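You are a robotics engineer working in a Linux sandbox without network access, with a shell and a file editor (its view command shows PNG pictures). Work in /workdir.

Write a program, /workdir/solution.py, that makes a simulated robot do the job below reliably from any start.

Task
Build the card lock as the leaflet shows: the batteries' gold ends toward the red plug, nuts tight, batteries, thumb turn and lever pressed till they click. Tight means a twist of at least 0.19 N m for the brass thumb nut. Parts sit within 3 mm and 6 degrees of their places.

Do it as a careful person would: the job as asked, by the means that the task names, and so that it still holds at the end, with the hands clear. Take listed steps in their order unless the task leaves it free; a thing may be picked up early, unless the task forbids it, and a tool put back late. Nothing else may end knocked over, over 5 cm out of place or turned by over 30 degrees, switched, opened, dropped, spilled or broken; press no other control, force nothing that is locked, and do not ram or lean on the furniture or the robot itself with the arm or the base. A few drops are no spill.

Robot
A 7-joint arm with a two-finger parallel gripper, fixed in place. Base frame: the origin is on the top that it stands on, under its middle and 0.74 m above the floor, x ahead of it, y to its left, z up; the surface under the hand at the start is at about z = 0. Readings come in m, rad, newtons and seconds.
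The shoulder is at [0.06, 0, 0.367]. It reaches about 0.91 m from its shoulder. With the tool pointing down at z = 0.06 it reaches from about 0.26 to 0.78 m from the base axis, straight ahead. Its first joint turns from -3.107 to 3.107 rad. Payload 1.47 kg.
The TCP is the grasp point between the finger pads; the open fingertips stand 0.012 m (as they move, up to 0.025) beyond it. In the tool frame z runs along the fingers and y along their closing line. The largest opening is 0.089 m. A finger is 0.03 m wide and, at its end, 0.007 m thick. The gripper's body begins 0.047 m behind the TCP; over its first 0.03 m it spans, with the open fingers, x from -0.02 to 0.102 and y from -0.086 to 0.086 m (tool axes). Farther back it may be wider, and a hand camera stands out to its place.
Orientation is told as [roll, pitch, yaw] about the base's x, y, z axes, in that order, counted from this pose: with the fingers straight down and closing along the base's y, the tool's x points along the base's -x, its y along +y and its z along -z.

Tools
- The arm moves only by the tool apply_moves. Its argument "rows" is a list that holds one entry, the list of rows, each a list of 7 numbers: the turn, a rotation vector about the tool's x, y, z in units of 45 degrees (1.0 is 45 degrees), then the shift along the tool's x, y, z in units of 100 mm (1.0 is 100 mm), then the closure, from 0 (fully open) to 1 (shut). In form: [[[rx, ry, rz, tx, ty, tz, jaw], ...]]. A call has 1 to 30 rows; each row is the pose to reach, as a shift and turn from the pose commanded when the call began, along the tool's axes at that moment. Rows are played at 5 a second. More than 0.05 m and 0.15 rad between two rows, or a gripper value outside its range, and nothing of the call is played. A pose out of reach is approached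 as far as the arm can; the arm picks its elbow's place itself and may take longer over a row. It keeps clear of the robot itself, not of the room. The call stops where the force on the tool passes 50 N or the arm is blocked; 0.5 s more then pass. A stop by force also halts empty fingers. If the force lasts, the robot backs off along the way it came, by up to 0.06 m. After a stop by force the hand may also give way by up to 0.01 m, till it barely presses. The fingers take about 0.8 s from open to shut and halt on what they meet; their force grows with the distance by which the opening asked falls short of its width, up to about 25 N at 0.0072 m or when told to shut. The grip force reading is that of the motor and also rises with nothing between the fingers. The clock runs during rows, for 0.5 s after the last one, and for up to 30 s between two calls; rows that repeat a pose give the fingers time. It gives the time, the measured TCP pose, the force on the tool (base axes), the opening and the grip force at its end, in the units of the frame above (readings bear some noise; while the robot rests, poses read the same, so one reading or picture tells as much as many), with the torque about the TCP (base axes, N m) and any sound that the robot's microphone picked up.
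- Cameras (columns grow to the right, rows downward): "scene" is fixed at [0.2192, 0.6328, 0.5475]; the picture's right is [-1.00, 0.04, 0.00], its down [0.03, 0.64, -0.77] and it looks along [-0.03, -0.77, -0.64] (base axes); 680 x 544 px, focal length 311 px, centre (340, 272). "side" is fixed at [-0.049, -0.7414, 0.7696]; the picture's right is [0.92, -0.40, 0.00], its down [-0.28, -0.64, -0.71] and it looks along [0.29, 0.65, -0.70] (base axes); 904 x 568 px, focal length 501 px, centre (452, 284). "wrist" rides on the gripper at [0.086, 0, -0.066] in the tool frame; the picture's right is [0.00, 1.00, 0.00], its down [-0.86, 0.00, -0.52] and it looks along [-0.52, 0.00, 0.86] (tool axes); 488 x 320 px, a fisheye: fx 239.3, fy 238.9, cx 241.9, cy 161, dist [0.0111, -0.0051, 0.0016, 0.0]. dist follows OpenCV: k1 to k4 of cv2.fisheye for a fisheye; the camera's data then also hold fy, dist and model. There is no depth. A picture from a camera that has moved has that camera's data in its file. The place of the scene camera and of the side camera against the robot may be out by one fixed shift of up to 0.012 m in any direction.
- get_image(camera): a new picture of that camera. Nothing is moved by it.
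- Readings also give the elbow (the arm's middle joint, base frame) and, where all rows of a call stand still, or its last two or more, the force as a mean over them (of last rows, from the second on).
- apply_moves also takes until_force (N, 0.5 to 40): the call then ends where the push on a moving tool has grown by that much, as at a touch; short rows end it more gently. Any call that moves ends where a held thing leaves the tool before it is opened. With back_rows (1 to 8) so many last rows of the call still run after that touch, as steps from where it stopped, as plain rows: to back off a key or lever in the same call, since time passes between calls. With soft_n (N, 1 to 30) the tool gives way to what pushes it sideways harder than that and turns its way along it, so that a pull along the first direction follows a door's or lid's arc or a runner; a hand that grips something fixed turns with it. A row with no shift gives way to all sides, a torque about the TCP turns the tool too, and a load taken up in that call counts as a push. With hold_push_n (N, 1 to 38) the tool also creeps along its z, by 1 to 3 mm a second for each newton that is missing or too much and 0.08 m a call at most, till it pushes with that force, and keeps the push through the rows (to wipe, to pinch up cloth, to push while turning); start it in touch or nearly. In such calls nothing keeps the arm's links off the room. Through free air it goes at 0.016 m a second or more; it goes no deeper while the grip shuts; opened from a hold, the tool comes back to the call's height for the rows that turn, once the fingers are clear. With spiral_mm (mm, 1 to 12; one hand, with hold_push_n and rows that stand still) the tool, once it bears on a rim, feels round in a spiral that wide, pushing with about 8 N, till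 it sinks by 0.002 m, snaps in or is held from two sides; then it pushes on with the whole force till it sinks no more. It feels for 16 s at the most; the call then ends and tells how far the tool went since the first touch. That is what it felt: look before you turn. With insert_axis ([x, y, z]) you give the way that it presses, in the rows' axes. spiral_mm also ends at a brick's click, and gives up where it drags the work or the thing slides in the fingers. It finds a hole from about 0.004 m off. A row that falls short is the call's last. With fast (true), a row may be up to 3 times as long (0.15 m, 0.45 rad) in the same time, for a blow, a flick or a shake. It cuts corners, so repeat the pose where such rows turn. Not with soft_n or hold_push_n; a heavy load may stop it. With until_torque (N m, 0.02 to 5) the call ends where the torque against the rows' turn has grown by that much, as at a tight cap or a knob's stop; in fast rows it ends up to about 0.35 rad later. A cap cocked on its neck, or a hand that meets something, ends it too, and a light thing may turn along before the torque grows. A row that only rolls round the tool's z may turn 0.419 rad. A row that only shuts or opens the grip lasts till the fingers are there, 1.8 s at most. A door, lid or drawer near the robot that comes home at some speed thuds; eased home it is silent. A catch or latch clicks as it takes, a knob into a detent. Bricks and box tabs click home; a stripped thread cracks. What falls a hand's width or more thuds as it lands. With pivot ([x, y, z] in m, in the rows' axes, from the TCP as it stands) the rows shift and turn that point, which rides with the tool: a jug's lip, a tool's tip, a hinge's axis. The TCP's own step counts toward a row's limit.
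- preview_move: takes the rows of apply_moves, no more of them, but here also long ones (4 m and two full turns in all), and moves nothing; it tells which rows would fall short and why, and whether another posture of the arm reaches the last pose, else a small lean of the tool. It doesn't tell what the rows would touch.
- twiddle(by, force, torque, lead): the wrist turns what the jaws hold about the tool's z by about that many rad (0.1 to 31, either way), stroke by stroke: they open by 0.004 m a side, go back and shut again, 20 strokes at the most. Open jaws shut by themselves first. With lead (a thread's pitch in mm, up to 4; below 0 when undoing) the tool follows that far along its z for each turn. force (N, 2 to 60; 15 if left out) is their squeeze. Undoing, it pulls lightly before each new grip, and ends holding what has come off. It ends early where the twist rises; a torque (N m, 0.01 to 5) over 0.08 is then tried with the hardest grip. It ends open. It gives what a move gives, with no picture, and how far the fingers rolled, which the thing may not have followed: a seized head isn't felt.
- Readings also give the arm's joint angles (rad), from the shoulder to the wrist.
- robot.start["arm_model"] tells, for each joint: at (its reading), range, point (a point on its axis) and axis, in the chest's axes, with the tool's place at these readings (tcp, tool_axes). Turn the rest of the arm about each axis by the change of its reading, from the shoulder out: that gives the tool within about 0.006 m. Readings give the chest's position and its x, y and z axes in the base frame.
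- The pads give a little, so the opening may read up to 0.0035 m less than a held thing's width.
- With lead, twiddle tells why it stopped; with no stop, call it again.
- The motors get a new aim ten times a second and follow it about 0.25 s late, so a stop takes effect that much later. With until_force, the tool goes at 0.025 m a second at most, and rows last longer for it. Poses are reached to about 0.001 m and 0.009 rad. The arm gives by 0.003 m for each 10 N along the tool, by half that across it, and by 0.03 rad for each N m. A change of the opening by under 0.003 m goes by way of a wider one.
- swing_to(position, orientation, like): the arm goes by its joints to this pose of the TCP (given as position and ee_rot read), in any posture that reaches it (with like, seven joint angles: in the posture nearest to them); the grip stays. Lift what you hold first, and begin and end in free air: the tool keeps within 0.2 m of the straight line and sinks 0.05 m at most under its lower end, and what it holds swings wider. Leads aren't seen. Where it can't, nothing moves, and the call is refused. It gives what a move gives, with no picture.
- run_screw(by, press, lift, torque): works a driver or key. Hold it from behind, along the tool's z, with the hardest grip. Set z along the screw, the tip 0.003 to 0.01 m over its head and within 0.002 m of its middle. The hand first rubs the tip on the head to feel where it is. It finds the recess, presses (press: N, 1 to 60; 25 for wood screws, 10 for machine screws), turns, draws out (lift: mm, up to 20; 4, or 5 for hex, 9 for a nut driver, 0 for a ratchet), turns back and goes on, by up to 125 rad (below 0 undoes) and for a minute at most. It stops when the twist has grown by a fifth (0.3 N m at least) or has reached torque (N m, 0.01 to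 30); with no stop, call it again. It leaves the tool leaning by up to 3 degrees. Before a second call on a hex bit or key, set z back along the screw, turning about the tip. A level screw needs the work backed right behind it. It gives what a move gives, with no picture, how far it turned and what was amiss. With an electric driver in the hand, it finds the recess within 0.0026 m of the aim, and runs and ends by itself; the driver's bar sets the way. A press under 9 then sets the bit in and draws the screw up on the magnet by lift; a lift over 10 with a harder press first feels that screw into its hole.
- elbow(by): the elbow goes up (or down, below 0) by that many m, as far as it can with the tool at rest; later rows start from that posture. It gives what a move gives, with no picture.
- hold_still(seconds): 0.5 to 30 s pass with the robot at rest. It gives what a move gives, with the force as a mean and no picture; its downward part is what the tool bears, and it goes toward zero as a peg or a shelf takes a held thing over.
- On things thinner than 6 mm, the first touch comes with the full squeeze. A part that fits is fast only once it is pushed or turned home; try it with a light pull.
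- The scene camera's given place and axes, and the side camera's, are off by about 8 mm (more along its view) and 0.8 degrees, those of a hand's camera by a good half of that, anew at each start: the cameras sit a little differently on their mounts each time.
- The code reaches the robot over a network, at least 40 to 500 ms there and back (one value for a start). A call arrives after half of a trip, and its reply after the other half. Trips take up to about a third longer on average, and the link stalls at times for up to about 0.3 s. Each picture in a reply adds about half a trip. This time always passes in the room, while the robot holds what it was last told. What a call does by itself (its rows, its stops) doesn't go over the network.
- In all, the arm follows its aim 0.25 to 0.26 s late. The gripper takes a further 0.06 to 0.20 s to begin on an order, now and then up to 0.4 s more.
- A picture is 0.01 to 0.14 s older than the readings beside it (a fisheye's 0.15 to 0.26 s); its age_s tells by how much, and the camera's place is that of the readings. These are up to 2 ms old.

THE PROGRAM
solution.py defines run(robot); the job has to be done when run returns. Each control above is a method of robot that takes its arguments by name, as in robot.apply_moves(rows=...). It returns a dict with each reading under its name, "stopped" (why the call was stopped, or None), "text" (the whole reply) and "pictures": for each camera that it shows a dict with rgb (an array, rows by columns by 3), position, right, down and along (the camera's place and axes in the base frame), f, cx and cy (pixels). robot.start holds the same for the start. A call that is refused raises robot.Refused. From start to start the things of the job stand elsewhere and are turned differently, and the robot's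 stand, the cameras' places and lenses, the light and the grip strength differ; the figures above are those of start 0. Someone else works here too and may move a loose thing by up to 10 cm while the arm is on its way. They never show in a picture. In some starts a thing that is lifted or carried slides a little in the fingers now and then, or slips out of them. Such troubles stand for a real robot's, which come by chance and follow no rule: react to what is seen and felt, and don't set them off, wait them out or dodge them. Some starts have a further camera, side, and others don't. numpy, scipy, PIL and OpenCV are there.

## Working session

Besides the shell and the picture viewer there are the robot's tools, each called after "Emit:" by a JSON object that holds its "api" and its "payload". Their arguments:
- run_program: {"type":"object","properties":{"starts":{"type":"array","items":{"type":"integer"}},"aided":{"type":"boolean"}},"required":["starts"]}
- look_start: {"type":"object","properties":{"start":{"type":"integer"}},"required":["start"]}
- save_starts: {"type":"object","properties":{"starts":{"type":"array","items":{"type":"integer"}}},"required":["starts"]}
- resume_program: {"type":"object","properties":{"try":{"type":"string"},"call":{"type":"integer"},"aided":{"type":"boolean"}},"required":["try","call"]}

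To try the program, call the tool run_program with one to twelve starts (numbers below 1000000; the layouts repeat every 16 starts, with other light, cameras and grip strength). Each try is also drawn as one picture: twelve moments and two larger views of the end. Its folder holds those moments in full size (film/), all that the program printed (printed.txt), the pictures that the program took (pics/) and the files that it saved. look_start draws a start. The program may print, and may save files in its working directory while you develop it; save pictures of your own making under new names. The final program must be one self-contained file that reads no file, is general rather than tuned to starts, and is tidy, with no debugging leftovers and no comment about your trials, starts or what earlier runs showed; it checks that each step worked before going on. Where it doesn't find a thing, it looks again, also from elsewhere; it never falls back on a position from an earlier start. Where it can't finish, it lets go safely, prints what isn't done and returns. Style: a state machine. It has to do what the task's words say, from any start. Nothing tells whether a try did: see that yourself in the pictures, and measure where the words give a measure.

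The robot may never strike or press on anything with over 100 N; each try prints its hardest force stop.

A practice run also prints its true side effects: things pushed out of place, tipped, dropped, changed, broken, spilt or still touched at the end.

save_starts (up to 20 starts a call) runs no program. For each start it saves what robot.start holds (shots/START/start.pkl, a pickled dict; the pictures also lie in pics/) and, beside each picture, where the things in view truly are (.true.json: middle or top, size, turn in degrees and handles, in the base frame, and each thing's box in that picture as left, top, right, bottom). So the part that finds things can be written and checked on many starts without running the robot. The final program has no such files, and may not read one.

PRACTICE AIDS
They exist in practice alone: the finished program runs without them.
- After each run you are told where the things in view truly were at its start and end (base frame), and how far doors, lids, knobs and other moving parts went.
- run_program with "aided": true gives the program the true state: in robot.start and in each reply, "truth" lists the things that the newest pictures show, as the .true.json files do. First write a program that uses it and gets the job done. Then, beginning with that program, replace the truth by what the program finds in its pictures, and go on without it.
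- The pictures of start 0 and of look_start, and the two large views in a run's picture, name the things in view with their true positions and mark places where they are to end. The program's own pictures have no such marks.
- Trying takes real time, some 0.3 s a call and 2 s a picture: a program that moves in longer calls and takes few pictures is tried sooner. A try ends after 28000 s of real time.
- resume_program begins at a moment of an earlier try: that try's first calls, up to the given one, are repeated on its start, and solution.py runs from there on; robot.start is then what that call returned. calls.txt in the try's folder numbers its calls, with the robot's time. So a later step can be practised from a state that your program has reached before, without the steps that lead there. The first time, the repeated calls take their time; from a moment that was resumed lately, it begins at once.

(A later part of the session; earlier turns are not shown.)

```bash
cd /workdir; wc -l dev/p*.py; ls runs | tail -8
```

```text
    96 dev/p0_head.py
   165 dev/p1_parts.py
   142 dev/p1_shapes.py
   126 dev/p2_find.py
    66 dev/p2_fit.py
   191 dev/p2_scene.py
   128 dev/p2_stray.py
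    89 dev/p2_view.py
   204 dev/p3_kin.py
   178 dev/p3_plan.py
    97 dev/p4_arm.py
   600 dev/p5_job.py
  2082 total
030_start81
030_start83
030_start85
030_start88
030_start91
030_start92
030_start93
031_start80
```

```bash
cd /workdir; cat dev/p3_plan.py
```

```text
# ---------------------------------------------------------------- choosing a grasp

BACK_OFF = 0.06
TABLE_TOP = box(0, 0, 4000, 4000, -100, 0)
# hold is the tool's pose in the part's frame; landing is the part's pose over the origin if it is put down on the table.
Grasp = namedtuple("Grasp", "hold width opening cost landing")
Plan = namedtuple("Plan", "cost thing grasp entry")  # entry is the posture from which the hand goes in


def exact_grasps(kind):
    """The upright grasps, with which a part can be fitted."""
    return sorted((Grasp(flat(grip.x * MM, grip.y * MM, grip.tips * MM + fingertip(grip.width * MM), grip.yaw + flip) @ FINGERS_DOWN,
                         grip.width * MM, (grip.width + 2 * grip.gap) * MM, grip.cost, np.eye(4))
                   for grip in kind.grips for flip in (0, PI)), key=lambda grasp: grasp.cost)


def pinch(kind, T, recipe):
    """A grasp with one pad on the point of the part's shell that the recipe names; None if it wouldn't hold."""
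    pick, (flip, skew, lean, aside, depth, gap) = norm(kind.shell.points - recipe[:3]).argmin(), recipe[3:]
    down, gap = -T[2, :3], max(gap, 0.002)
    y = carry(pose(turn=skew * down), kind.shell.normals[pick]) * np.sign(flip)
    if abs(y @ down) > 0.6 or abs(lean) > 1.2:
        return None
    x = unit(np.cross(y, down))
    frame = pose(kind.shell.points[pick])
    frame[:3, :3] = np.c_[x, y, np.cross(x, y)] @ about(1, lean)
    frame = frame @ flat(aside, 0, depth)
    lowest = carry(T @ frame, [(-0.016, 0, 0), (0.016, 0, 0)])[:, 2].min()
    frame = frame @ flat(0, 0, min(0, (lowest - 1.6 * MM) / -(T @ frame)[2, 2]))

    points = carry(inverse(frame), kind.shell.points)
    inset = np.minimum(0.016 - abs(points[:, 0]), -points[:, 2])
    between = np.flatnonzero((inset > -0.5 * MM) & (points[:, 2] > -0.04))
    if not len(between):
        return None
    between = between[points[between, 1].argsort()]
    between = min(np.split(between, np.flatnonzero(np.diff(points[between, 1]) > 0.012) + 1), key=lambda run: abs(points[run, 1]).min())
    low, high = points[between[[0, -1]], 1]
    contacts = [between[abs(points[between, 1] - side) < 0.3 * MM] for side in (low, high)]
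    first, last = (np.array([end(points[contact][:, ::2], 0) for contact in contacts]) for end in (np.min, np.max))
    width, bite = high - low, min(inset[contact].max() for contact in contacts)
    slant = norm((first.max(0) - last.min(0)).clip(0)) / (width + 1e-9)
    if bite < 2 * MM or slant > 0.5 or not 0.005 < width < WIDEST - 2 * gap:
        return None

    frame = frame @ flat(0, (low + high) / 2)
    hold, reach = frame @ flat(0, 0, -fingertip(width)), width / 2 + gap + 0.007
    if (carry(T @ frame, CUBE * (0.016, reach, 0))[:, 2].min() < 1.5 * MM
            or clearance(balls_at(hold, hand_balls(width + 2 * gap)), kind.hull) < 0.002):
        return None
    lever = norm(carry(inverse(frame), kind.middle)[::2] - (first.max(0) + last.min(0)) / 2)
    cost, landing = best_landing(kind, hold, width + 2 * gap, width)
    cost += 0.004 / bite + 30 * lever + 3 * slant + 1.5 * abs(skew) + 0.4 * tilt_of(T @ hold @ FINGERS_DOWN) + 0.001 / gap
    return Grasp(hold, width, width + 2 * gap, cost, landing) if np.isfinite(cost) else None


def best_landing(kind, hold, opening, width):
    """How to put down a part held like this so that it ends as upright as can be: the cost and the part's pose.
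    The hand leans only so far, so the part may have to topple or to fall the last of the way."""
    wanted = kind.rests @ hold[:3, :3]
    leans = np.minimum(np.arccos(wanted[:, 2:].clip(-1, 1)), np.radians((68, 63, 57, 50, 42, 33)))[..., None]
    own = (unit(wanted * (1, 1, 0))[:, None] * np.sin(leans) + UP * np.cos(leans)).reshape(-1, 3)
    downs = own @ hold[:3, :3].T
    ends = kind.falls_to(downs + 0.12 * unit((downs - np.repeat(kind.rests, leans.shape[1], 0)).round(3)))
    balls = np.vstack([finger_balls(width), finger_balls(opening), BODY_BALLS + (0, 0, 0, 0.007)])
    corners = kind.shell.points[::3] - kind.middle
    heights = (downs @ corners.T).max(1)
    hover = ((own @ (balls[:, :3] - carry(inverse(hold), kind.middle)).T + balls[:, 3]).max(1) + 2 * MM - heights).clip(0)
    fall = heights - (ends @ corners.T).max(1)
    upset = np.arccos((-ends @ np.array(kind.rolls)[:, :3, 2].T).max(1).clip(-1, 1))
    costs = 2.5 * upset + 3 * norm(ends - downs) + 150 * hover + 60 * fall + 0.5 * (1 - own[:, 2])
    best = np.where(hover > 0.009, np.inf, costs).argmin()
    return costs[best] if hover[best] <= 0.009 else np.inf, shifted(kind.standing(downs[best]), UP * hover[best])


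def pinches(part, solids, rng):
    """Grasps that are good enough to bring a part to a better place and to right it, the best first.
    They are drawn at random, and those that are cheap and have room are varied further."""
    shell, count, found = part.kind.shell, 5000, []
    odds = shell.areas * (abs(shell.normals @ part.T[2, :3]) < 0.55)
    recipes = np.c_[rng.choice(shell.points, count, p=odds / odds.sum()),
                    rng.uniform((-1, -0.7, -1.15, -0.014, 0.002, 0.003), (1, 0.7, 1.15, 0.014, 0.016, 0.007), (count, 6))]
    recipes[:, 4:6] *= rng.choice((0.1, 0.4, 1, 1), (count, 2))
    for spread in (1, 0.7, 0.4, 0.25, 0.15, 0.1, 0):
        for recipe in recipes:
            grasp = pinch(part.kind, part.T, recipe)
            if grasp:
                way = np.array([backed_off(part.T @ grasp.hold, back) for back in (0, 0.009, 0.024)])
                lack = max(0, 0.001 - min(room_at(way, grasp.opening, solids)))
                found.append((grasp.cost + lack / (0.5 * MM), lack, grasp, recipe))
        found.sort(key=lambda row: row[0])
        recipes = np.repeat(np.reshape([row[3] for row in found[:round(20 + 150 * spread)]], (-1, 9)), 10, 0)
        recipes += spread * rng.normal(size=recipes.shape) * (0.003, 0.003, 0.003, 0, 0.15, 0.2, 0.004, 0.003, 0.001)
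    return [grasp for _, lack, grasp, _ in found if lack < 0.001]


def part_balls(kind, hold):
    """A held part as balls, in the tool's frame."""
    rows = []
    for solid in placed(kind.hull, inverse(hold)):
        size = max(solid.half.min(), 0.004)
        ticks = [np.linspace(-1, 1, int(np.ceil(half / size - 1.01)) + 1) * max(half - size, 0) for half in solid.half]
        rows += [(*centre, size * 1.15) for centre in carry(solid.T, list(itertools.product(*ticks)))]
    return np.array(rows)


def backed_off(T, distance=BACK_OFF):
    return T @ flat(0, 0, -distance)


def room_at(poses, width, solids):
    """How much more room than they need there is for the hand by the robot, for the fingers, and for the hand's body."""
    balls = balls_at(poses, hand_balls(width))
    return (clearance(balls, STAND).min() - 0.003, clearance(balls[..., :-len(BODY_BALLS), :], solids).min() - 0.0005,
            clearance(balls[..., -len(BODY_BALLS):, :], solids + [TABLE_TOP]).min() - 0.004)


def way_in(T, entry, width, solids, shunned, near=None):
    """The posture at `entry` from which a straight move reaches T, and its cost; None if that way isn't clear."""
    stack = np.array([shifted(T, (entry[:3, 3] - T[:3, 3]) * share) for share in (0, 0.15, 0.4, 0.7, 1)])
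    room = np.array(room_at(stack, width, solids))
    if room.min() < 0:
        return None, np.inf
    space, tried = Space(hand_balls(width), solids + [TABLE_TOP], shunned), []
    while len(tried) < 4:
        q, cost = space.posture(T, near, 0.15, unlike=tried)
        if q is None:
            break
        first, _ = space.posture(entry, q, margin=0.006)
        if first is not None and abs(first - q)[[1, 3, 4, 5]].max() < 0.8:
            return first, cost + ((0.012, 0.0035, 0.016) - room).clip(0) @ (100, 200, 30)
        tried.append(q)
    return None, np.inf


def source_kind(step):
    return BLOCK if step.kind is SPINDLE else step.kind


def pin_of(step):
    """The point of a part that has to be centred, in its own frame."""
    return (TAIL_PIN - step.seat[:3, 3]) * bool(step.leeway)


def seats_of(step, lock):
    return [lock @ step.seat @ flat(0, 0, 0, 2 * PI * k / step.kind.repeats) for k in range(step.kind.repeats)]


def nearest_twin(kind, T, near):
    """Of the poses that look just like T, the one closest to `near`."""
    period = 2 * PI / kind.repeats
    return T @ flat(0, 0, 0, wrap(yaw_of(T) - yaw_of(near), period) - (yaw_of(T) - yaw_of(near)))


def is_near(kind, T, near):
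    """Whether a grasp planned for one pose will do for the other."""
    turn = wrap(yaw_of(nearest_twin(kind, T, near)) - yaw_of(near))
    return norm((T - near)[:2, 3]) < 0.005 and (kind.is_round or abs(turn) < 0.3)


def centred(kind, held, grasp):
    """A part's pose in the hand once the pads have pushed it to their middle and, if it has flats, squared it."""
    meant = inverse(grasp.hold)
    out = held.copy() if kind is CAM else pose(held[:3, 3], turn_of(meant))
    out[1, 3] = meant[1, 3]
    return out


def azimuth_of(point):
    return np.arctan2(point[1] - SHOULDER[1], point[0] - SHOULDER[0])


def spots_in_reach():
    """A grid of the places on the table where a part could be fetched."""
    spots = level_grid(SHOULDER, 0.005, 0.025, 32).reshape(-1, 3)
    return spots[(norm(spots - SHOULDER) < 0.88) & (spots[:, 0] > -0.35) & (STAND[1].distance(spots) > 0.005)]
```

```bash
cd /workdir; cat dev/p5_job.py
```

```text
# ---------------------------------------------------------------- the job

HOVER = 0.014
NUT_TORQUE = 0.28
MOST_SETBACKS, MOST_STATES = 10, 250  # for one step
LOW_THINGS = box(0, 0, 4000, 4000, -100, 25)  # what may lie on the table unseen
TAPS = [(radius * np.cos(angle), radius * np.sin(angle), 0) for radius, count in ((0, 1), (0.0012, 6), (0.0024, 11))
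        for angle in np.arange(count) * 2 * PI / count]


class Job:
    """The state machine. Each state is a method that returns the next one; a Setback leads to `recover`."""

    def __init__(self, robot):
        self.arm, self.camera, self.scene = Arm(robot), Camera(robot.start), Scene()
        self.rng, self.todo, self.flaws = np.random.default_rng(0), list(STEPS), []
        self.shunned, self.entry = [], None  # postures that didn't work, and the one last gone to
        self.unseen = self.focus = None  # the spots of the table that are still to be looked at, and where to begin
        self.views = []  # the first views of the room
        self.before, self.datum = [], None  # postures with their views of the lock after the last step; the lock in them
        self.has_overview = False
        self.begin_step()

    def begin_step(self):
        self.source = self.part = self.grasp = self.after_take = None  # what is fetched, and how
        self.held = self.target = self.above = None  # the part's pose in the hand, its seat and the posture over that
        self.trim = np.zeros(3)  # how far the hand's idea of the seat is out
        self.is_astray, self.stray, self.clues, self.evidence = False, None, [], []  # the search for a part that is lost
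        self.states = self.setbacks = self.sweeps = self.hunts = self.tries = self.regrips = 0

    def run(self):
        state = self.find_lock
        while state:
            self.states += 1
            if state != self.finish and (self.states > MOST_STATES or self.setbacks > MOST_SETBACKS):
                state = self.finish
            try:
                state = state()
            except (Setback, self.arm.robot.Refused) as setback:
                print("Setback:", setback)
                self.setbacks += 1
                self.shunned += [self.entry] * (isinstance(setback, OutOfReach) and self.entry is not None)
                state = None if state == self.finish else self.recover
        undone = self.flaws + [f"{step.kind.name} not fitted" for step in self.todo]
        print("Not done: " + ", ".join(undone) if undone else "The lock is built.")

    @property
    def step(self):
        return self.todo[0]

    # ------------------------------------------------------------ getting about and looking

    def space(self):
        balls = hand_balls(self.arm.width)
        if self.held is not None:
            balls = np.vstack([balls, part_balls(self.part.kind, inverse(self.held))])
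        return Space(balls, self.scene.obstacles() + [LOW_THINGS], self.shunned)

    def travel(self, goal):
        """Goes to the posture, in pieces short enough to leave the robot no choice of way; tells whether it got there."""
        self.entry = goal
        for _ in range(4):
            way = self.space().route(self.arm.q, goal)
            if way is None:
                break
            pieces = [q for a, b in zip([self.arm.q] + way, way)
                      for q in np.linspace(a, b, int(abs(b - a)[:6].max() / 1.2) + 2)[1:]]
            refused = next((q for q in pieces if not self.arm.swing(q)), None)
            if refused is None:
                return True
            self.shunned.append(refused)
        self.shunned.append(goal)
        return False

    def view(self):
        return View(self.camera, self.arm.picture(), self.arm.at, self.arm.width)

    def look_at(self, point, distance, yaws=None, leans=(0.3, 0.1, 0.5, -0.1, -0.4, 0.8)):
        """A view with the point near its middle, or None if there is no such place for the hand."""
        space, best = self.space(), (np.inf, None)
        screens = [solid for solid in self.scene.covers() if solid.distance(point) > 0.015]
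        ahead = carry(self.camera.mount, np.array([0, -0.13, 0.99]) * distance)
        yaws = azimuth_of(point) + PI + np.arange(-3, 5) * PI / 4 if yaws is None else yaws
        for (rank, lean), yaw in itertools.product(enumerate(leans), yaws):
            T = flat(0, 0, 0, yaw) @ pose(turn=(0, lean, 0)) @ FINGERS_DOWN
            T = shifted(T, point - T[:3, :3] @ ahead)
            if (0.2 * rank < best[0] and clearance(balls_at(T, space.balls), space.solids) > 0.02
                    and not hidden(point[None], (T @ self.camera.mount)[:3, 3], screens, -0.008)[0]):
                q, cost = space.posture(T, self.arm.q, 0.1, 0.025)
                best = (cost + 0.2 * rank, q) if cost + 0.2 * rank < best[0] else best
        return self.view() if best[1] is not None and self.travel(best[1]) else None

    def look_further(self):
        """A view of the part of the table that is next to be looked at, or None when nothing is left."""
        self.arm.open_to(WIDEST)
        while True:
            spots = self.unseen[np.array([self.scene.on_table(spot) for spot in self.unseen], bool)]
            if not len(spots):
                return None
            point = spots[((norm(spots[:, None] - spots) < 0.15) @ np.exp(-norm(spots - self.focus) / 0.2)).argmax()]
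            self.unseen = self.unseen[norm(self.unseen - point) > 0.05]
            view = self.look_at(point, 0.32)
            if view:
                return view

    def look_at_lock(self):
        """Views of the lock from the same places as before: rows of the posture, the new view and the earlier one."""
        self.arm.open_to(WIDEST)
        rows = sorted(self.before, key=lambda row: norm(row[0] - self.arm.q))
        return [(q, self.view(), earlier) for q, earlier in rows if self.travel(q)]

    def tick_off(self, view):
        spots = self.unseen
        self.unseen = spots[~(view.shows(view.project(spots)) & ~hidden(spots, view.eye, self.scene.covers(), 0.003)
                              & (norm(spots - view.eye) < min(0.48, 1.45 * view.eye[2])))]

    def observe(self, view):
        self.scene.observe(view)
        self.tick_off(view)

    def suspect(self, point, radius):
        """Something has changed round this point, so it has to be looked at again."""
        spots = spots_in_reach()
        self.focus = point * [1, 1, 0]
        self.unseen = np.unique(np.vstack([self.unseen, spots[norm(spots - self.focus) < radius]]), axis=0)

    # ------------------------------------------------------------ states: getting to know the room

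    def find_lock(self):
        arm, scene = self.arm, self.scene
        arm.open_to(WIDEST)
        arm.rise(max(0, 0.32 - arm.aim[2, 3]), step=0.04, rest=0)
        self.views = []
        for azimuth, radius in ((-0.6, 0.3), (0.6, 0.3), (0, 0.3), (-1.3, 0.35), (1.3, 0.35), (-0.5, 0.45), (0.5, 0.45)):
            point = carry(flat(*SHOULDER[:2], 0, azimuth), (radius, 0, 0)) + self.rng.normal(0, 0.02 * bool(self.setbacks), 3)
            view = self.look_at(point, 0.42, [azimuth + PI], [0.2])
            self.views += [view] * (view is not None)
            if len(self.views) > 1:
                self.camera.table_tone = table_tone(self.views)
                for view in self.views:
                    scene.map_table(view)
                    scene.find_base(view)
                if scene.base:
                    scene.find_leaflet(self.views)
                    return self.calibrate
        raise Setback("the lock base wasn't found")

    def calibrate(self):
        """Looks at the base from several sides, and fits its pose and the camera's place on the hand together."""
        scene, near, given = self.scene, [], self.camera.mount
        for x, yaw in ((0.1, 0), (0.1, PI / 2), (0.1, PI), (-0.1, PI), (-0.1, PI / 2), (-0.1, 0)):
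            yaws = yaw_of(scene.facing) + yaw + np.array([0, 0.4, -0.4])
            view = self.look_at(carry(scene.facing, (x, 0, 0.047)), 0.19, yaws, [0, 0.2, -0.2])
            near += [view] * (view is not None)
        self.views += near
        fit = fit_base_and_mount(scene.base.T, near, self.views)
        if fit.match < 0.78:
            scene.base, self.camera.mount = None, given
            raise Setback("the lock base doesn't match its pictures")
        scene.base.T, scene.table = fit.T, scene.table[:0]
        scene.find_leaflet(self.views)
        self.unseen, self.focus = spots_in_reach(), fit.T[:3, 3]
        for view in self.views:
            scene.map_table(view)
        for view in self.views:
            self.observe(view)
        return self.record

    def record(self):
        """Takes the first views of the lock against which each step is checked."""
        scene = self.scene
        yaws = yaw_of(scene.facing) + np.array([-2, -1.57, -1.14, 1.14, 1.57, 2])
        for x, leans in ((-0.09, [0.4, 0.2]), (0.0, [-0.1, 0.8, 0.1]), (0.09, [0.4, 0.2]))[len(self.before):]:
            view = self.look_at(carry(scene.facing, (x, 0, 0.05)), 0.24, yaws, leans)
            self.before += [(self.arm.q, view)] * (view is not None)
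        if len(self.before) < 2:
            raise Setback("the lock can't be viewed")
        self.datum = refine(BASE.looks, scene.base.T, [view for _, view in self.before], ON_SEAT, (3, 2, 1.5, 1.5)).T
        return self.survey

    def survey(self):
        """Looks closely at what is in doubt, and where it hasn't looked yet, until the parts needed are known."""
        scene = self.scene
        needed = [source_kind(step) for step in self.todo[:1 if self.has_overview else None]]
        missing = [kind for kind in needed if sum(thing.is_sure for thing in scene.of_kind(kind)) < needed.count(kind)]
        if not missing:
            self.has_overview, self.sweeps = True, 0
            return self.choose
        doubtful = [thing for kind in missing for thing in scene.of_kind(kind) if not thing.is_sure and thing.visits < 2]
        if doubtful:
            doubtful[0].visits, doubtful[0].grade = doubtful[0].visits + 1, min(doubtful[0].grade, 2.0)
            self.arm.open_to(WIDEST)
            view = self.look_at(doubtful[0].T[:3, 3] + 0.01 * UP, 0.27 - 0.04 * doubtful[0].visits)
        else:
            view = self.look_further()
        if view:
            self.observe(view)
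        return self.survey if view or doubtful else self.start_afresh

    def start_afresh(self):
        """The table has been looked over in vain: forgets what may be mistaken, and looks once more."""
        if self.has_overview:
            self.sweeps += 1
            self.scene.things = [thing for thing in self.scene.things if thing.is_sure and (thing.kind.radius > 0.05 or self.sweeps != 2)]
            self.suspect(self.focus, 2.0)
        self.has_overview = True
        return self.survey if self.sweeps < 3 else self.begin_hunt

    # ------------------------------------------------------------ states: fetching a part

    def part_at(self, thing):
        if thing is self.stray:
            return thing
        if thing.kind is BLOCK:
            return Thing(SPINDLE, thing.T @ flat(0, 0, 0.004))
        lifted = any(solid.distance(thing.T[:3, 3]) < 0 for tray in self.scene.of_kind(TRAY) for solid in tray.hull()[:1])
        return Thing(thing.kind, flat(*thing.T[:2, 3], 0.004 * lifted, yaw_of(thing.T)))

    def seat_for(self, hold, width):
        """The cheapest of the step's seats for a part held like this: its cost, its pose and the posture above it."""
        step, solids, best = self.step, self.scene.obstacles(), (np.inf, None, None)
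        for seat in seats_of(step, self.scene.base.T):
            T = seat @ hold
            lowest = shifted(T, UP * (0.011 if step.kind is BATTERY else step.rest))
            q, cost = way_in(lowest, shifted(T, UP * (step.rise + HOVER)), width + 0.006, solids, self.shunned,
                             None if self.held is None else self.arm.q)
            best = (cost, seat, q) if cost < best[0] else best
        return best

    def way_to(self, thing, grasp, near=None):
        T = self.part_at(thing).T @ grasp.hold
        solids = self.scene.obstacles(thing) + placed(BLOCK.hull[:1], thing.T) * (thing.kind is BLOCK)
        return way_in(T, backed_off(T), grasp.opening, solids, self.shunned, near)

    def exact_plans(self, thing):
        """The grasps with which the thing can be both taken and fitted."""
        for grasp in exact_grasps(self.step.kind) * bool(tilt_of(thing.T) < 0.01):
            if self.way_to(thing, grasp)[0] is not None:
                seat_cost, seat, above = self.seat_for(grasp.hold, grasp.width)
                if seat is not None:
                    entry, cost = self.way_to(thing, grasp, above)
                    yield Plan(grasp.cost + cost + seat_cost - thing.trust, thing, grasp, entry)

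    def rough_plans(self, thing):
        """The grasps with which the thing can at least be taken."""
        part, others = self.part_at(thing), self.scene.obstacles(thing)
        for grasp in pinches(part, others, self.rng):
            if clearance(balls_at(part.T @ grasp.hold, finger_balls(grasp.width)), others) > 0.0005:
                entry, cost = self.way_to(thing, grasp)
                if entry is not None:
                    yield Plan(grasp.cost + cost, thing, grasp, entry)

    def choose(self):
        """Picks the part and the grasp for the next step, and goes there."""
        scene = self.scene
        things = [self.stray] if self.stray else [thing for thing in scene.of_kind(source_kind(self.step)) if thing.is_sure]
        for plans_for, self.after_take in ((self.exact_plans, self.bring), (self.rough_plans, self.set_down)):
            plans = [plan for thing in things for plan in itertools.islice(plans_for(thing), 60) if plan.entry is not None]
            if plans:
                _, self.source, self.grasp, entry = min(plans, key=lambda plan: plan.cost)
                self.arm.open_to(self.grasp.opening)
                if not self.travel(entry):
                    raise Setback(f"no way to the {self.step.kind.name}")
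                return self.approach
        for thing in scene.things:
            if any(norm((thing.T - other.T)[:2, 3]) < 0.15 for other in things):
                thing.grade = thing.visits = 0
        raise Setback(f"no grasp for the {self.step.kind.name}")

    def measure_source(self):
        """Looks at the part to be taken once more; tells whether it still lies about where the grasp was planned."""
        kind, planned, grade = self.source.kind, self.part_at(self.source).T, self.source.grade
        self.source.grade = 0
        self.observe(self.view())
        self.source.grade = self.source.grade or grade
        for thing in self.scene.of_kind(kind):
            if is_near(kind, thing.T, planned):
                self.source, thing.T = thing, nearest_twin(kind, thing.T, planned)
                return True
        self.suspect(planned[:3, 3], 0.13)
< truncated lines 283-318 >
...ts = 0
        arm.must_move(shifted(backed_off(arm.aim, 0.016), UP * 0.004), step=0.005, rest=0)
        arm.must_move(backed_off(arm.aim, BACK_OFF - 0.02))
        return self.after_take

    def free_places(self):
        """Poses for the held part on open table in easy reach, the near ones first."""
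        kind, scene, spots = self.part.kind, self.scene, spots_in_reach()
        reach = norm((spots - SHOULDER)[:, :2])
        spots = spots[(reach > 0.27) & (reach < 0.6)]
        unknown = norm(spots[:, None] - self.unseen).min(1, initial=1) < 0.03
        outline, solids = part_balls(kind, np.eye(4)), scene.obstacles() + STAND
        for spot in spots[np.argsort(norm(spots - self.arm.at[:3, 3]) + 0.1 * self.rng.random(len(spots)) + unknown)]:
            for yaw in self.rng.permutation(8) * PI / 4:
                T = flat(*spot[:2], 0, yaw) @ self.grasp.landing
                if scene.on_table(spot, kind.radius + 0.07) and clearance(balls_at(T, outline), solids) > 0.045:
                    yield T

    def set_down(self):
        """Puts the part on a free place, as upright as it can, where it can be taken properly."""
        arm, solids, ways = self.arm, self.scene.obstacles(), []
        for place in itertools.islice(self.free_places(), 400):
            T = place @ self.grasp.hold
            entry, cost = way_in(T, shifted(T, UP * 0.045), self.grasp.opening, solids, self.shunned, arm.q)
            ways += [(cost, entry, T)] * (entry is not None)
            if len(ways) > 20:
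                break
        _, entry, T = min(ways, key=lambda way: way[0], default=(0, None, None))
        if entry is None or not self.travel(entry):
            raise Setback(f"no way to put the {self.part.kind.name} down")
        if arm.move(shifted(T, UP * 0.005), 0.005, until_force=4.0):
            arm.push(arm.corrected(shifted(T, -UP * 0.001)), 3.0)
        self.focus = carry(arm.at @ self.held, self.part.kind.middle)
        self.let_go(self.grasp.opening)
        self.suspect(self.focus, 0.2)
        self.clues, self.evidence = [self.focus], []
        return self.hunt

    def let_go(self, width):
        self.arm.open_to(max(self.arm.width, width))
        self.held = None
        self.arm.must_move(backed_off(self.arm.aim, 0.01), step=0.005, rest=0)
        self.arm.must_move(backed_off(self.arm.aim, 0.04))

    # ------------------------------------------------------------ states: fitting a part

    def bring(self):
        _, self.target, self.above = self.seat_for(inverse(self.held), self.grasp.width)
        if self.above is None:
            raise Setback(f"the {self.step.kind.name} can't be fitted as it is held")
        return self.align if self.travel(self.above) else self.bring

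    def align(self):
        """Measures how the part lies in the fingers; small differences are left to the sense of touch."""
        kind, view = self.part.kind, self.view()
        if self.arm.width < self.grasp.width - 0.005:
            raise Setback(f"the {kind.name} is no longer in the fingers")
        is_large = kind in (HOLDER, COVER)
        slack = (0.002 * is_large, 0.0003, 0.003, 0, 0.04 * is_large, 0.1 * (kind is CAM))
        fit = refine(placed(kind.looks, self.held), view.tool, [view], slack, (8, 6, 4, 3, 2, 1.5))
        change = np.r_[(inverse(view.tool) @ fit.T)[:3, 3], turn_of(inverse(view.tool) @ fit.T)]
        change *= (abs(change) > np.maximum(3 * fit.spread, (0.0012, 1, 0.001, 1, 0.05, 0.01))) * (fit.match > 0.5)
        self.held = pose(change[:3], change[3:]) @ self.held
        return self.lower

    def height_left(self):
        return (self.arm.at @ self.held)[2, 3] - self.target[2, 3] - self.step.rest

    def lower(self):
        arm, T = self.arm, self.target @ inverse(self.held)
        for above in (0.006, 0.002):
            if not arm.move(arm.corrected(shifted(T, UP * (self.step.rise + above))), 0.003, until_force=5.0):
                break
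        return self.insert

    def insert(self):
        """Pushes the part lightly onto its seat; if it stands on a rim, taps round for the hole."""
        arm, step = self.arm, self.step
        for count, tap in enumerate(TAPS):
            T = shifted(self.target @ inverse(self.held), np.array(tap) * (1 + 0.4 * self.tries) + self.trim)
            if count:
                height = UP * (self.height_left() + step.rest + 0.002)
                arm.rise(0.002, rest=0)
                arm.move(arm.corrected(shifted(T, height)), 0.002, until_force=4.0)
            arm.push(arm.corrected(shifted(T, UP * (step.rest - 0.003))), 4.5)
            if self.height_left() < 0.0035:
                return self.tighten if step.fastening == "thread" else self.centre if step.leeway else self.release
        self.tries += 1
        arm.must_move(shifted(self.target @ inverse(self.held), UP * (step.rise + HOVER)), step=0.005)
        if self.tries > 1:
            raise Setback(f"the {step.kind.name} doesn't go on")
        return self.align

    def centre(self):
        """Holds a part that has play just clear of its seat, and brings it to the middle by the arm's readings."""
        arm, pin = self.arm, pin_of(self.step)
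        wanted = shifted(self.target, self.trim + UP * (self.height_left() + 0.001))
        T = wanted @ inverse(self.held)
        for tolerance in np.arange(0.0002, 0.001, 0.00003):
            arm.must_move(T)
            miss = carry(wanted, pin) - carry(arm.at @ self.held, pin)
            if norm(miss[:2]) < tolerance or norm(arm.force[:2]) > 5:
                break
            T = shifted(T, 0.6 * miss * (1, 1, 0))
        return self.release

    def tighten(self):
        """Screws the nut down in bouts; each begins with the fingertips well clear of the cover."""
        arm = self.arm
        for _ in range(5):
            if arm.screw(NUT_TORQUE):
                return self.release
            arm.rise(self.target[2, 3] + 0.0075 + fingertip(self.grasp.width) - arm.aim[2, 3], step=0.002)
        self.let_go(self.grasp.opening)
        raise Setback("the nut doesn't get tight")

    def release(self):
        arm = self.arm
        if self.step.fastening == "push":
            arm.push(shifted(arm.aim, -UP * 0.012), 18.0, 0.001)
        self.part.T = shifted(arm.at @ self.held, -UP * self.height_left()) if self.step.leeway else self.target
        self.let_go(self.grasp.width + 0.008)
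        return self.press if self.step.fastening == "press" else self.verify

    def press(self):
        """Presses the part home with the shut fingertips."""
        arm, kind = self.arm, self.step.kind
        T = self.target @ flat(0, 0, kind.height + fingertip(0), yaw_of(self.grasp.hold @ FINGERS_DOWN)) @ FINGERS_DOWN
        arm.open_to(0)
        for _ in range(2):
            if not arm.has_clicked:
                arm.must_move(shifted(T, UP * 0.025))
                arm.push(arm.corrected(shifted(T, -UP * 0.012)), 3.0)
                arm.push(shifted(arm.aim, -UP * 0.018), 30.0, 0.001)
        arm.must_move(shifted(T, UP * 0.045))
        return self.verify

    def measure_seat(self, rows):
        """How surely the views show the part on its seat, and how far off it lies there."""
        step, scene = self.step, self.scene
        seat, is_cover = self.datum @ step.seat, step.kind is COVER
        fit = refine(step.kind.looks[:2] if is_cover else step.kind.looks, seat, [view for _, view, _ in rows],
                     np.add(ON_SEAT, (0, 0, 0.001 * (not is_cover), 0, 0, 0)), (4, 3, 2, 1.5, 1.5),
                     placed(BASE.looks[4:], self.datum) * bool(step.seat[2, 3] < 0.07))
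        evidence = [Evidence(step.kind, view, scene, earlier) for _, view, earlier in rows]
        guess = Locator(step.kind, seat[:3, 3], evidence, scene.hulls(), self.rng).weigh(fit.T, fit)
        return guess.certainty, carry(fit.T, pin_of(step)) - carry(seat, pin_of(step))

    def verify(self):
        """Looks at the lock: the part has to be on its seat, centred if it has play, and to have clicked if it should."""
        step, rows = self.step, self.look_at_lock()
        if len(rows) < 2:
            raise Setback("the lock can't be viewed")
        certainty, miss = self.measure_seat(rows)
        if certainty < (0.6 if step.kind is BATTERY else 0.4) or abs(miss).max() > 0.0035:
            raise Setback(f"the {step.kind.name} isn't on its seat")
        flaw = ("off centre" if step.leeway and norm(miss[:2]) > step.leeway + 0.00004 * self.regrips else
                "not clicked" if step.fastening in ("press", "push") and not self.arm.has_clicked else None)
        if flaw and self.regrips < (7 if step.leeway else 3):
            if step.leeway:
                self.adjust_trim(miss)
            return self.regrip
        self.flaws += [f"{step.kind.name} {flaw}"] * bool(flaw)
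        self.before = [(q, view) for q, view, _ in rows]
        self.scene.fitted.append(Thing(step.kind, self.target))
        self.todo.pop(0)
        self.begin_step()
        return self.survey if self.todo else self.finish

    def adjust_trim(self, miss):
        """Learns from a part that lies off its seat; less so along the closing line, where each grip centres it anew."""
        pin, across = pin_of(self.step), (self.target @ self.grasp.hold)[:3, 1]
        change = (carry(self.part.T, pin) - carry(self.target, pin) - miss).clip(-0.003, 0.003) * (1, 1, 0) - self.trim
        self.trim += 0.9 * change - 0.45 * (change @ across) * across

    def regrip(self):
        """Takes hold of the part again where it lies on its seat."""
        self.regrips += 1
        self.arm.open_to(self.grasp.width + 0.008)
        if not self.travel(self.above):
            raise Setback(f"no way to the {self.step.kind.name}")
        if self.step.fastening == "press":
            return self.press
        T = self.part.T @ self.grasp.hold
        self.arm.must_move(self.arm.corrected(backed_off(T, 0.025)), step=0.008, until_force=6.0)
        self.reach(T)
        self.grip()
        return self.insert

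    # ------------------------------------------------------------ states: finding a part that is lost

    def note_clues(self, evidence):
        """Keeps the patches in a view that could be the part."""
        size = self.step.kind.shell.areas.sum() / 4
        for area, middle, _ in sorted(evidence.clues(), key=lambda clue: abs(np.log(clue[0] / size))):
            if (0.1 < area / size < 5 and self.scene.on_table(middle, 0.005)
                    and all(norm((middle - clue)[:2]) > 0.025 for clue in self.clues)):
                self.clues.append(middle)

    def begin_hunt(self):
        """Looks for what has changed on and round the lock."""
        self.is_astray, self.stray, self.clues = True, None, []
        self.evidence = [Evidence(self.step.kind, view, self.scene, earlier) for _, view, earlier in self.look_at_lock()]
        for evidence in self.evidence:
            self.note_clues(evidence)
        if self.above is not None and not self.clues:
            self.clues.append(carry(self.target, self.step.kind.middle))
        return self.hunt

    def hunt(self):
        """Follows up the clues, and looks for more: first where the part was lost, then on the whole table."""
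        if self.clues:
            return self.inspect
        view = self.look_further()
        if view:
            self.tick_off(view)
            self.note_clues(Evidence(self.step.kind, view, self.scene))
            return self.hunt
        self.hunts += 1
        if self.hunts > 1:
            self.scene.things = [thing for thing in self.scene.things if thing.trust >= SURE and thing.kind is not self.step.kind]
        self.suspect(self.focus, 2.0)
        return self.begin_hunt if self.hunts < 3 else self.finish

    def inspect(self):
        """Looks at a clue closely from three sides, and makes out whether it is the part and how that lies."""
        scene, kind, point = self.scene, self.step.kind, self.clues.pop(0)
        self.arm.open_to(WIDEST)
        views = (self.look_at(point, distance + 0.5 * kind.radius, azimuth_of(point) + yaw + np.array([0, 0.5, -0.5]),
                              [0.1, 0.3, -0.15, 0.55, 0.9])
                 for distance in (0.175, 0.24, 0.32) for yaw in (1.05, PI, -1.05, 0, -2.1, 2.1))
        evidence = [Evidence(kind, view, scene) for view in itertools.islice(filter(None, views), 3)]
        evidence += self.evidence * bool(scene.base.hull()[0].distance(point) < 0.05)
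        if len(evidence) < 2:
            return self.hunt
        seats = [shifted(self.target, UP * height) for height in {0, self.step.rest}] if self.above is not None else []
        guess = Locator(kind, point, evidence, scene.hulls(), self.rng).best(seats)
        if guess.certainty < 0.52:
            return self.hunt
        T = flat(*guess.T[:3, 3], yaw_of(guess.T)) if tilt_of(guess.T) < 0.07 else guess.T
        if seats and tilt_of(T) < 0.01 and is_near(kind, T, self.target) and T[2, 3] < self.target[2, 3] + self.step.rise + 0.003:
            self.part.T = flat(*T[:3, 3], yaw_of(self.target))
            return self.regrip
        if tilt_of(T) < 0.01 and T[2, 3] < 0.002 and kind is not SPINDLE:
            self.is_astray, found = False, Thing(kind, flat(*T[:2, 3], 0, yaw_of(T)), 3.0, SURE + 0.2)
            found.area = kind.shell.areas.sum() / 4
            scene.things = [thing for thing in scene.things if not overlap(thing, found)] + [found]
        else:
            self.stray = Thing(kind, T)
        return self.choose

    # ------------------------------------------------------------ states: setbacks and the end

    def is_holding(self):
        return self.held is not None and self.arm.jaw == 1 and abs(self.arm.width / self.grasp.width - 1) < 0.4

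    def recover(self):
        """Gets clear. A part that is still held is put down; one that was lost is looked for."""
        arm = self.arm
        if self.datum is None:
            return self.find_lock if self.unseen is None else self.record
        if self.is_holding():
            return self.set_down
        place = arm.at[:3, 3] if self.held is None else (arm.at[:3, 3] + self.focus) / 2
        self.suspect(place, 0.15 + norm(place - arm.at[:3, 3]))
        self.held, self.focus = None, arm.at[:3, 3] * (1, 1, 0)
        if self.source in self.scene.things:
            self.source.grade = self.source.visits = 0
        arm.open_to(max(arm.width + 0.006, self.grasp.opening if self.grasp else 0))
        if arm.at[2, 3] < 0.16:
            arm.move(backed_off(arm.aim, 0.05), step=0.008, until_force=10.0)
        return self.begin_hunt if self.is_astray else self.survey

    def finish(self):
        """Lets go of what is held, on the table, and lifts the hand clear."""
        if self.is_holding():
            self.set_down()
        self.arm.open_to(self.arm.width + 0.006)
        self.arm.move(backed_off(self.arm.aim, 0.04), until_force=10.0)


def run(robot):
    Job(robot).run()
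```

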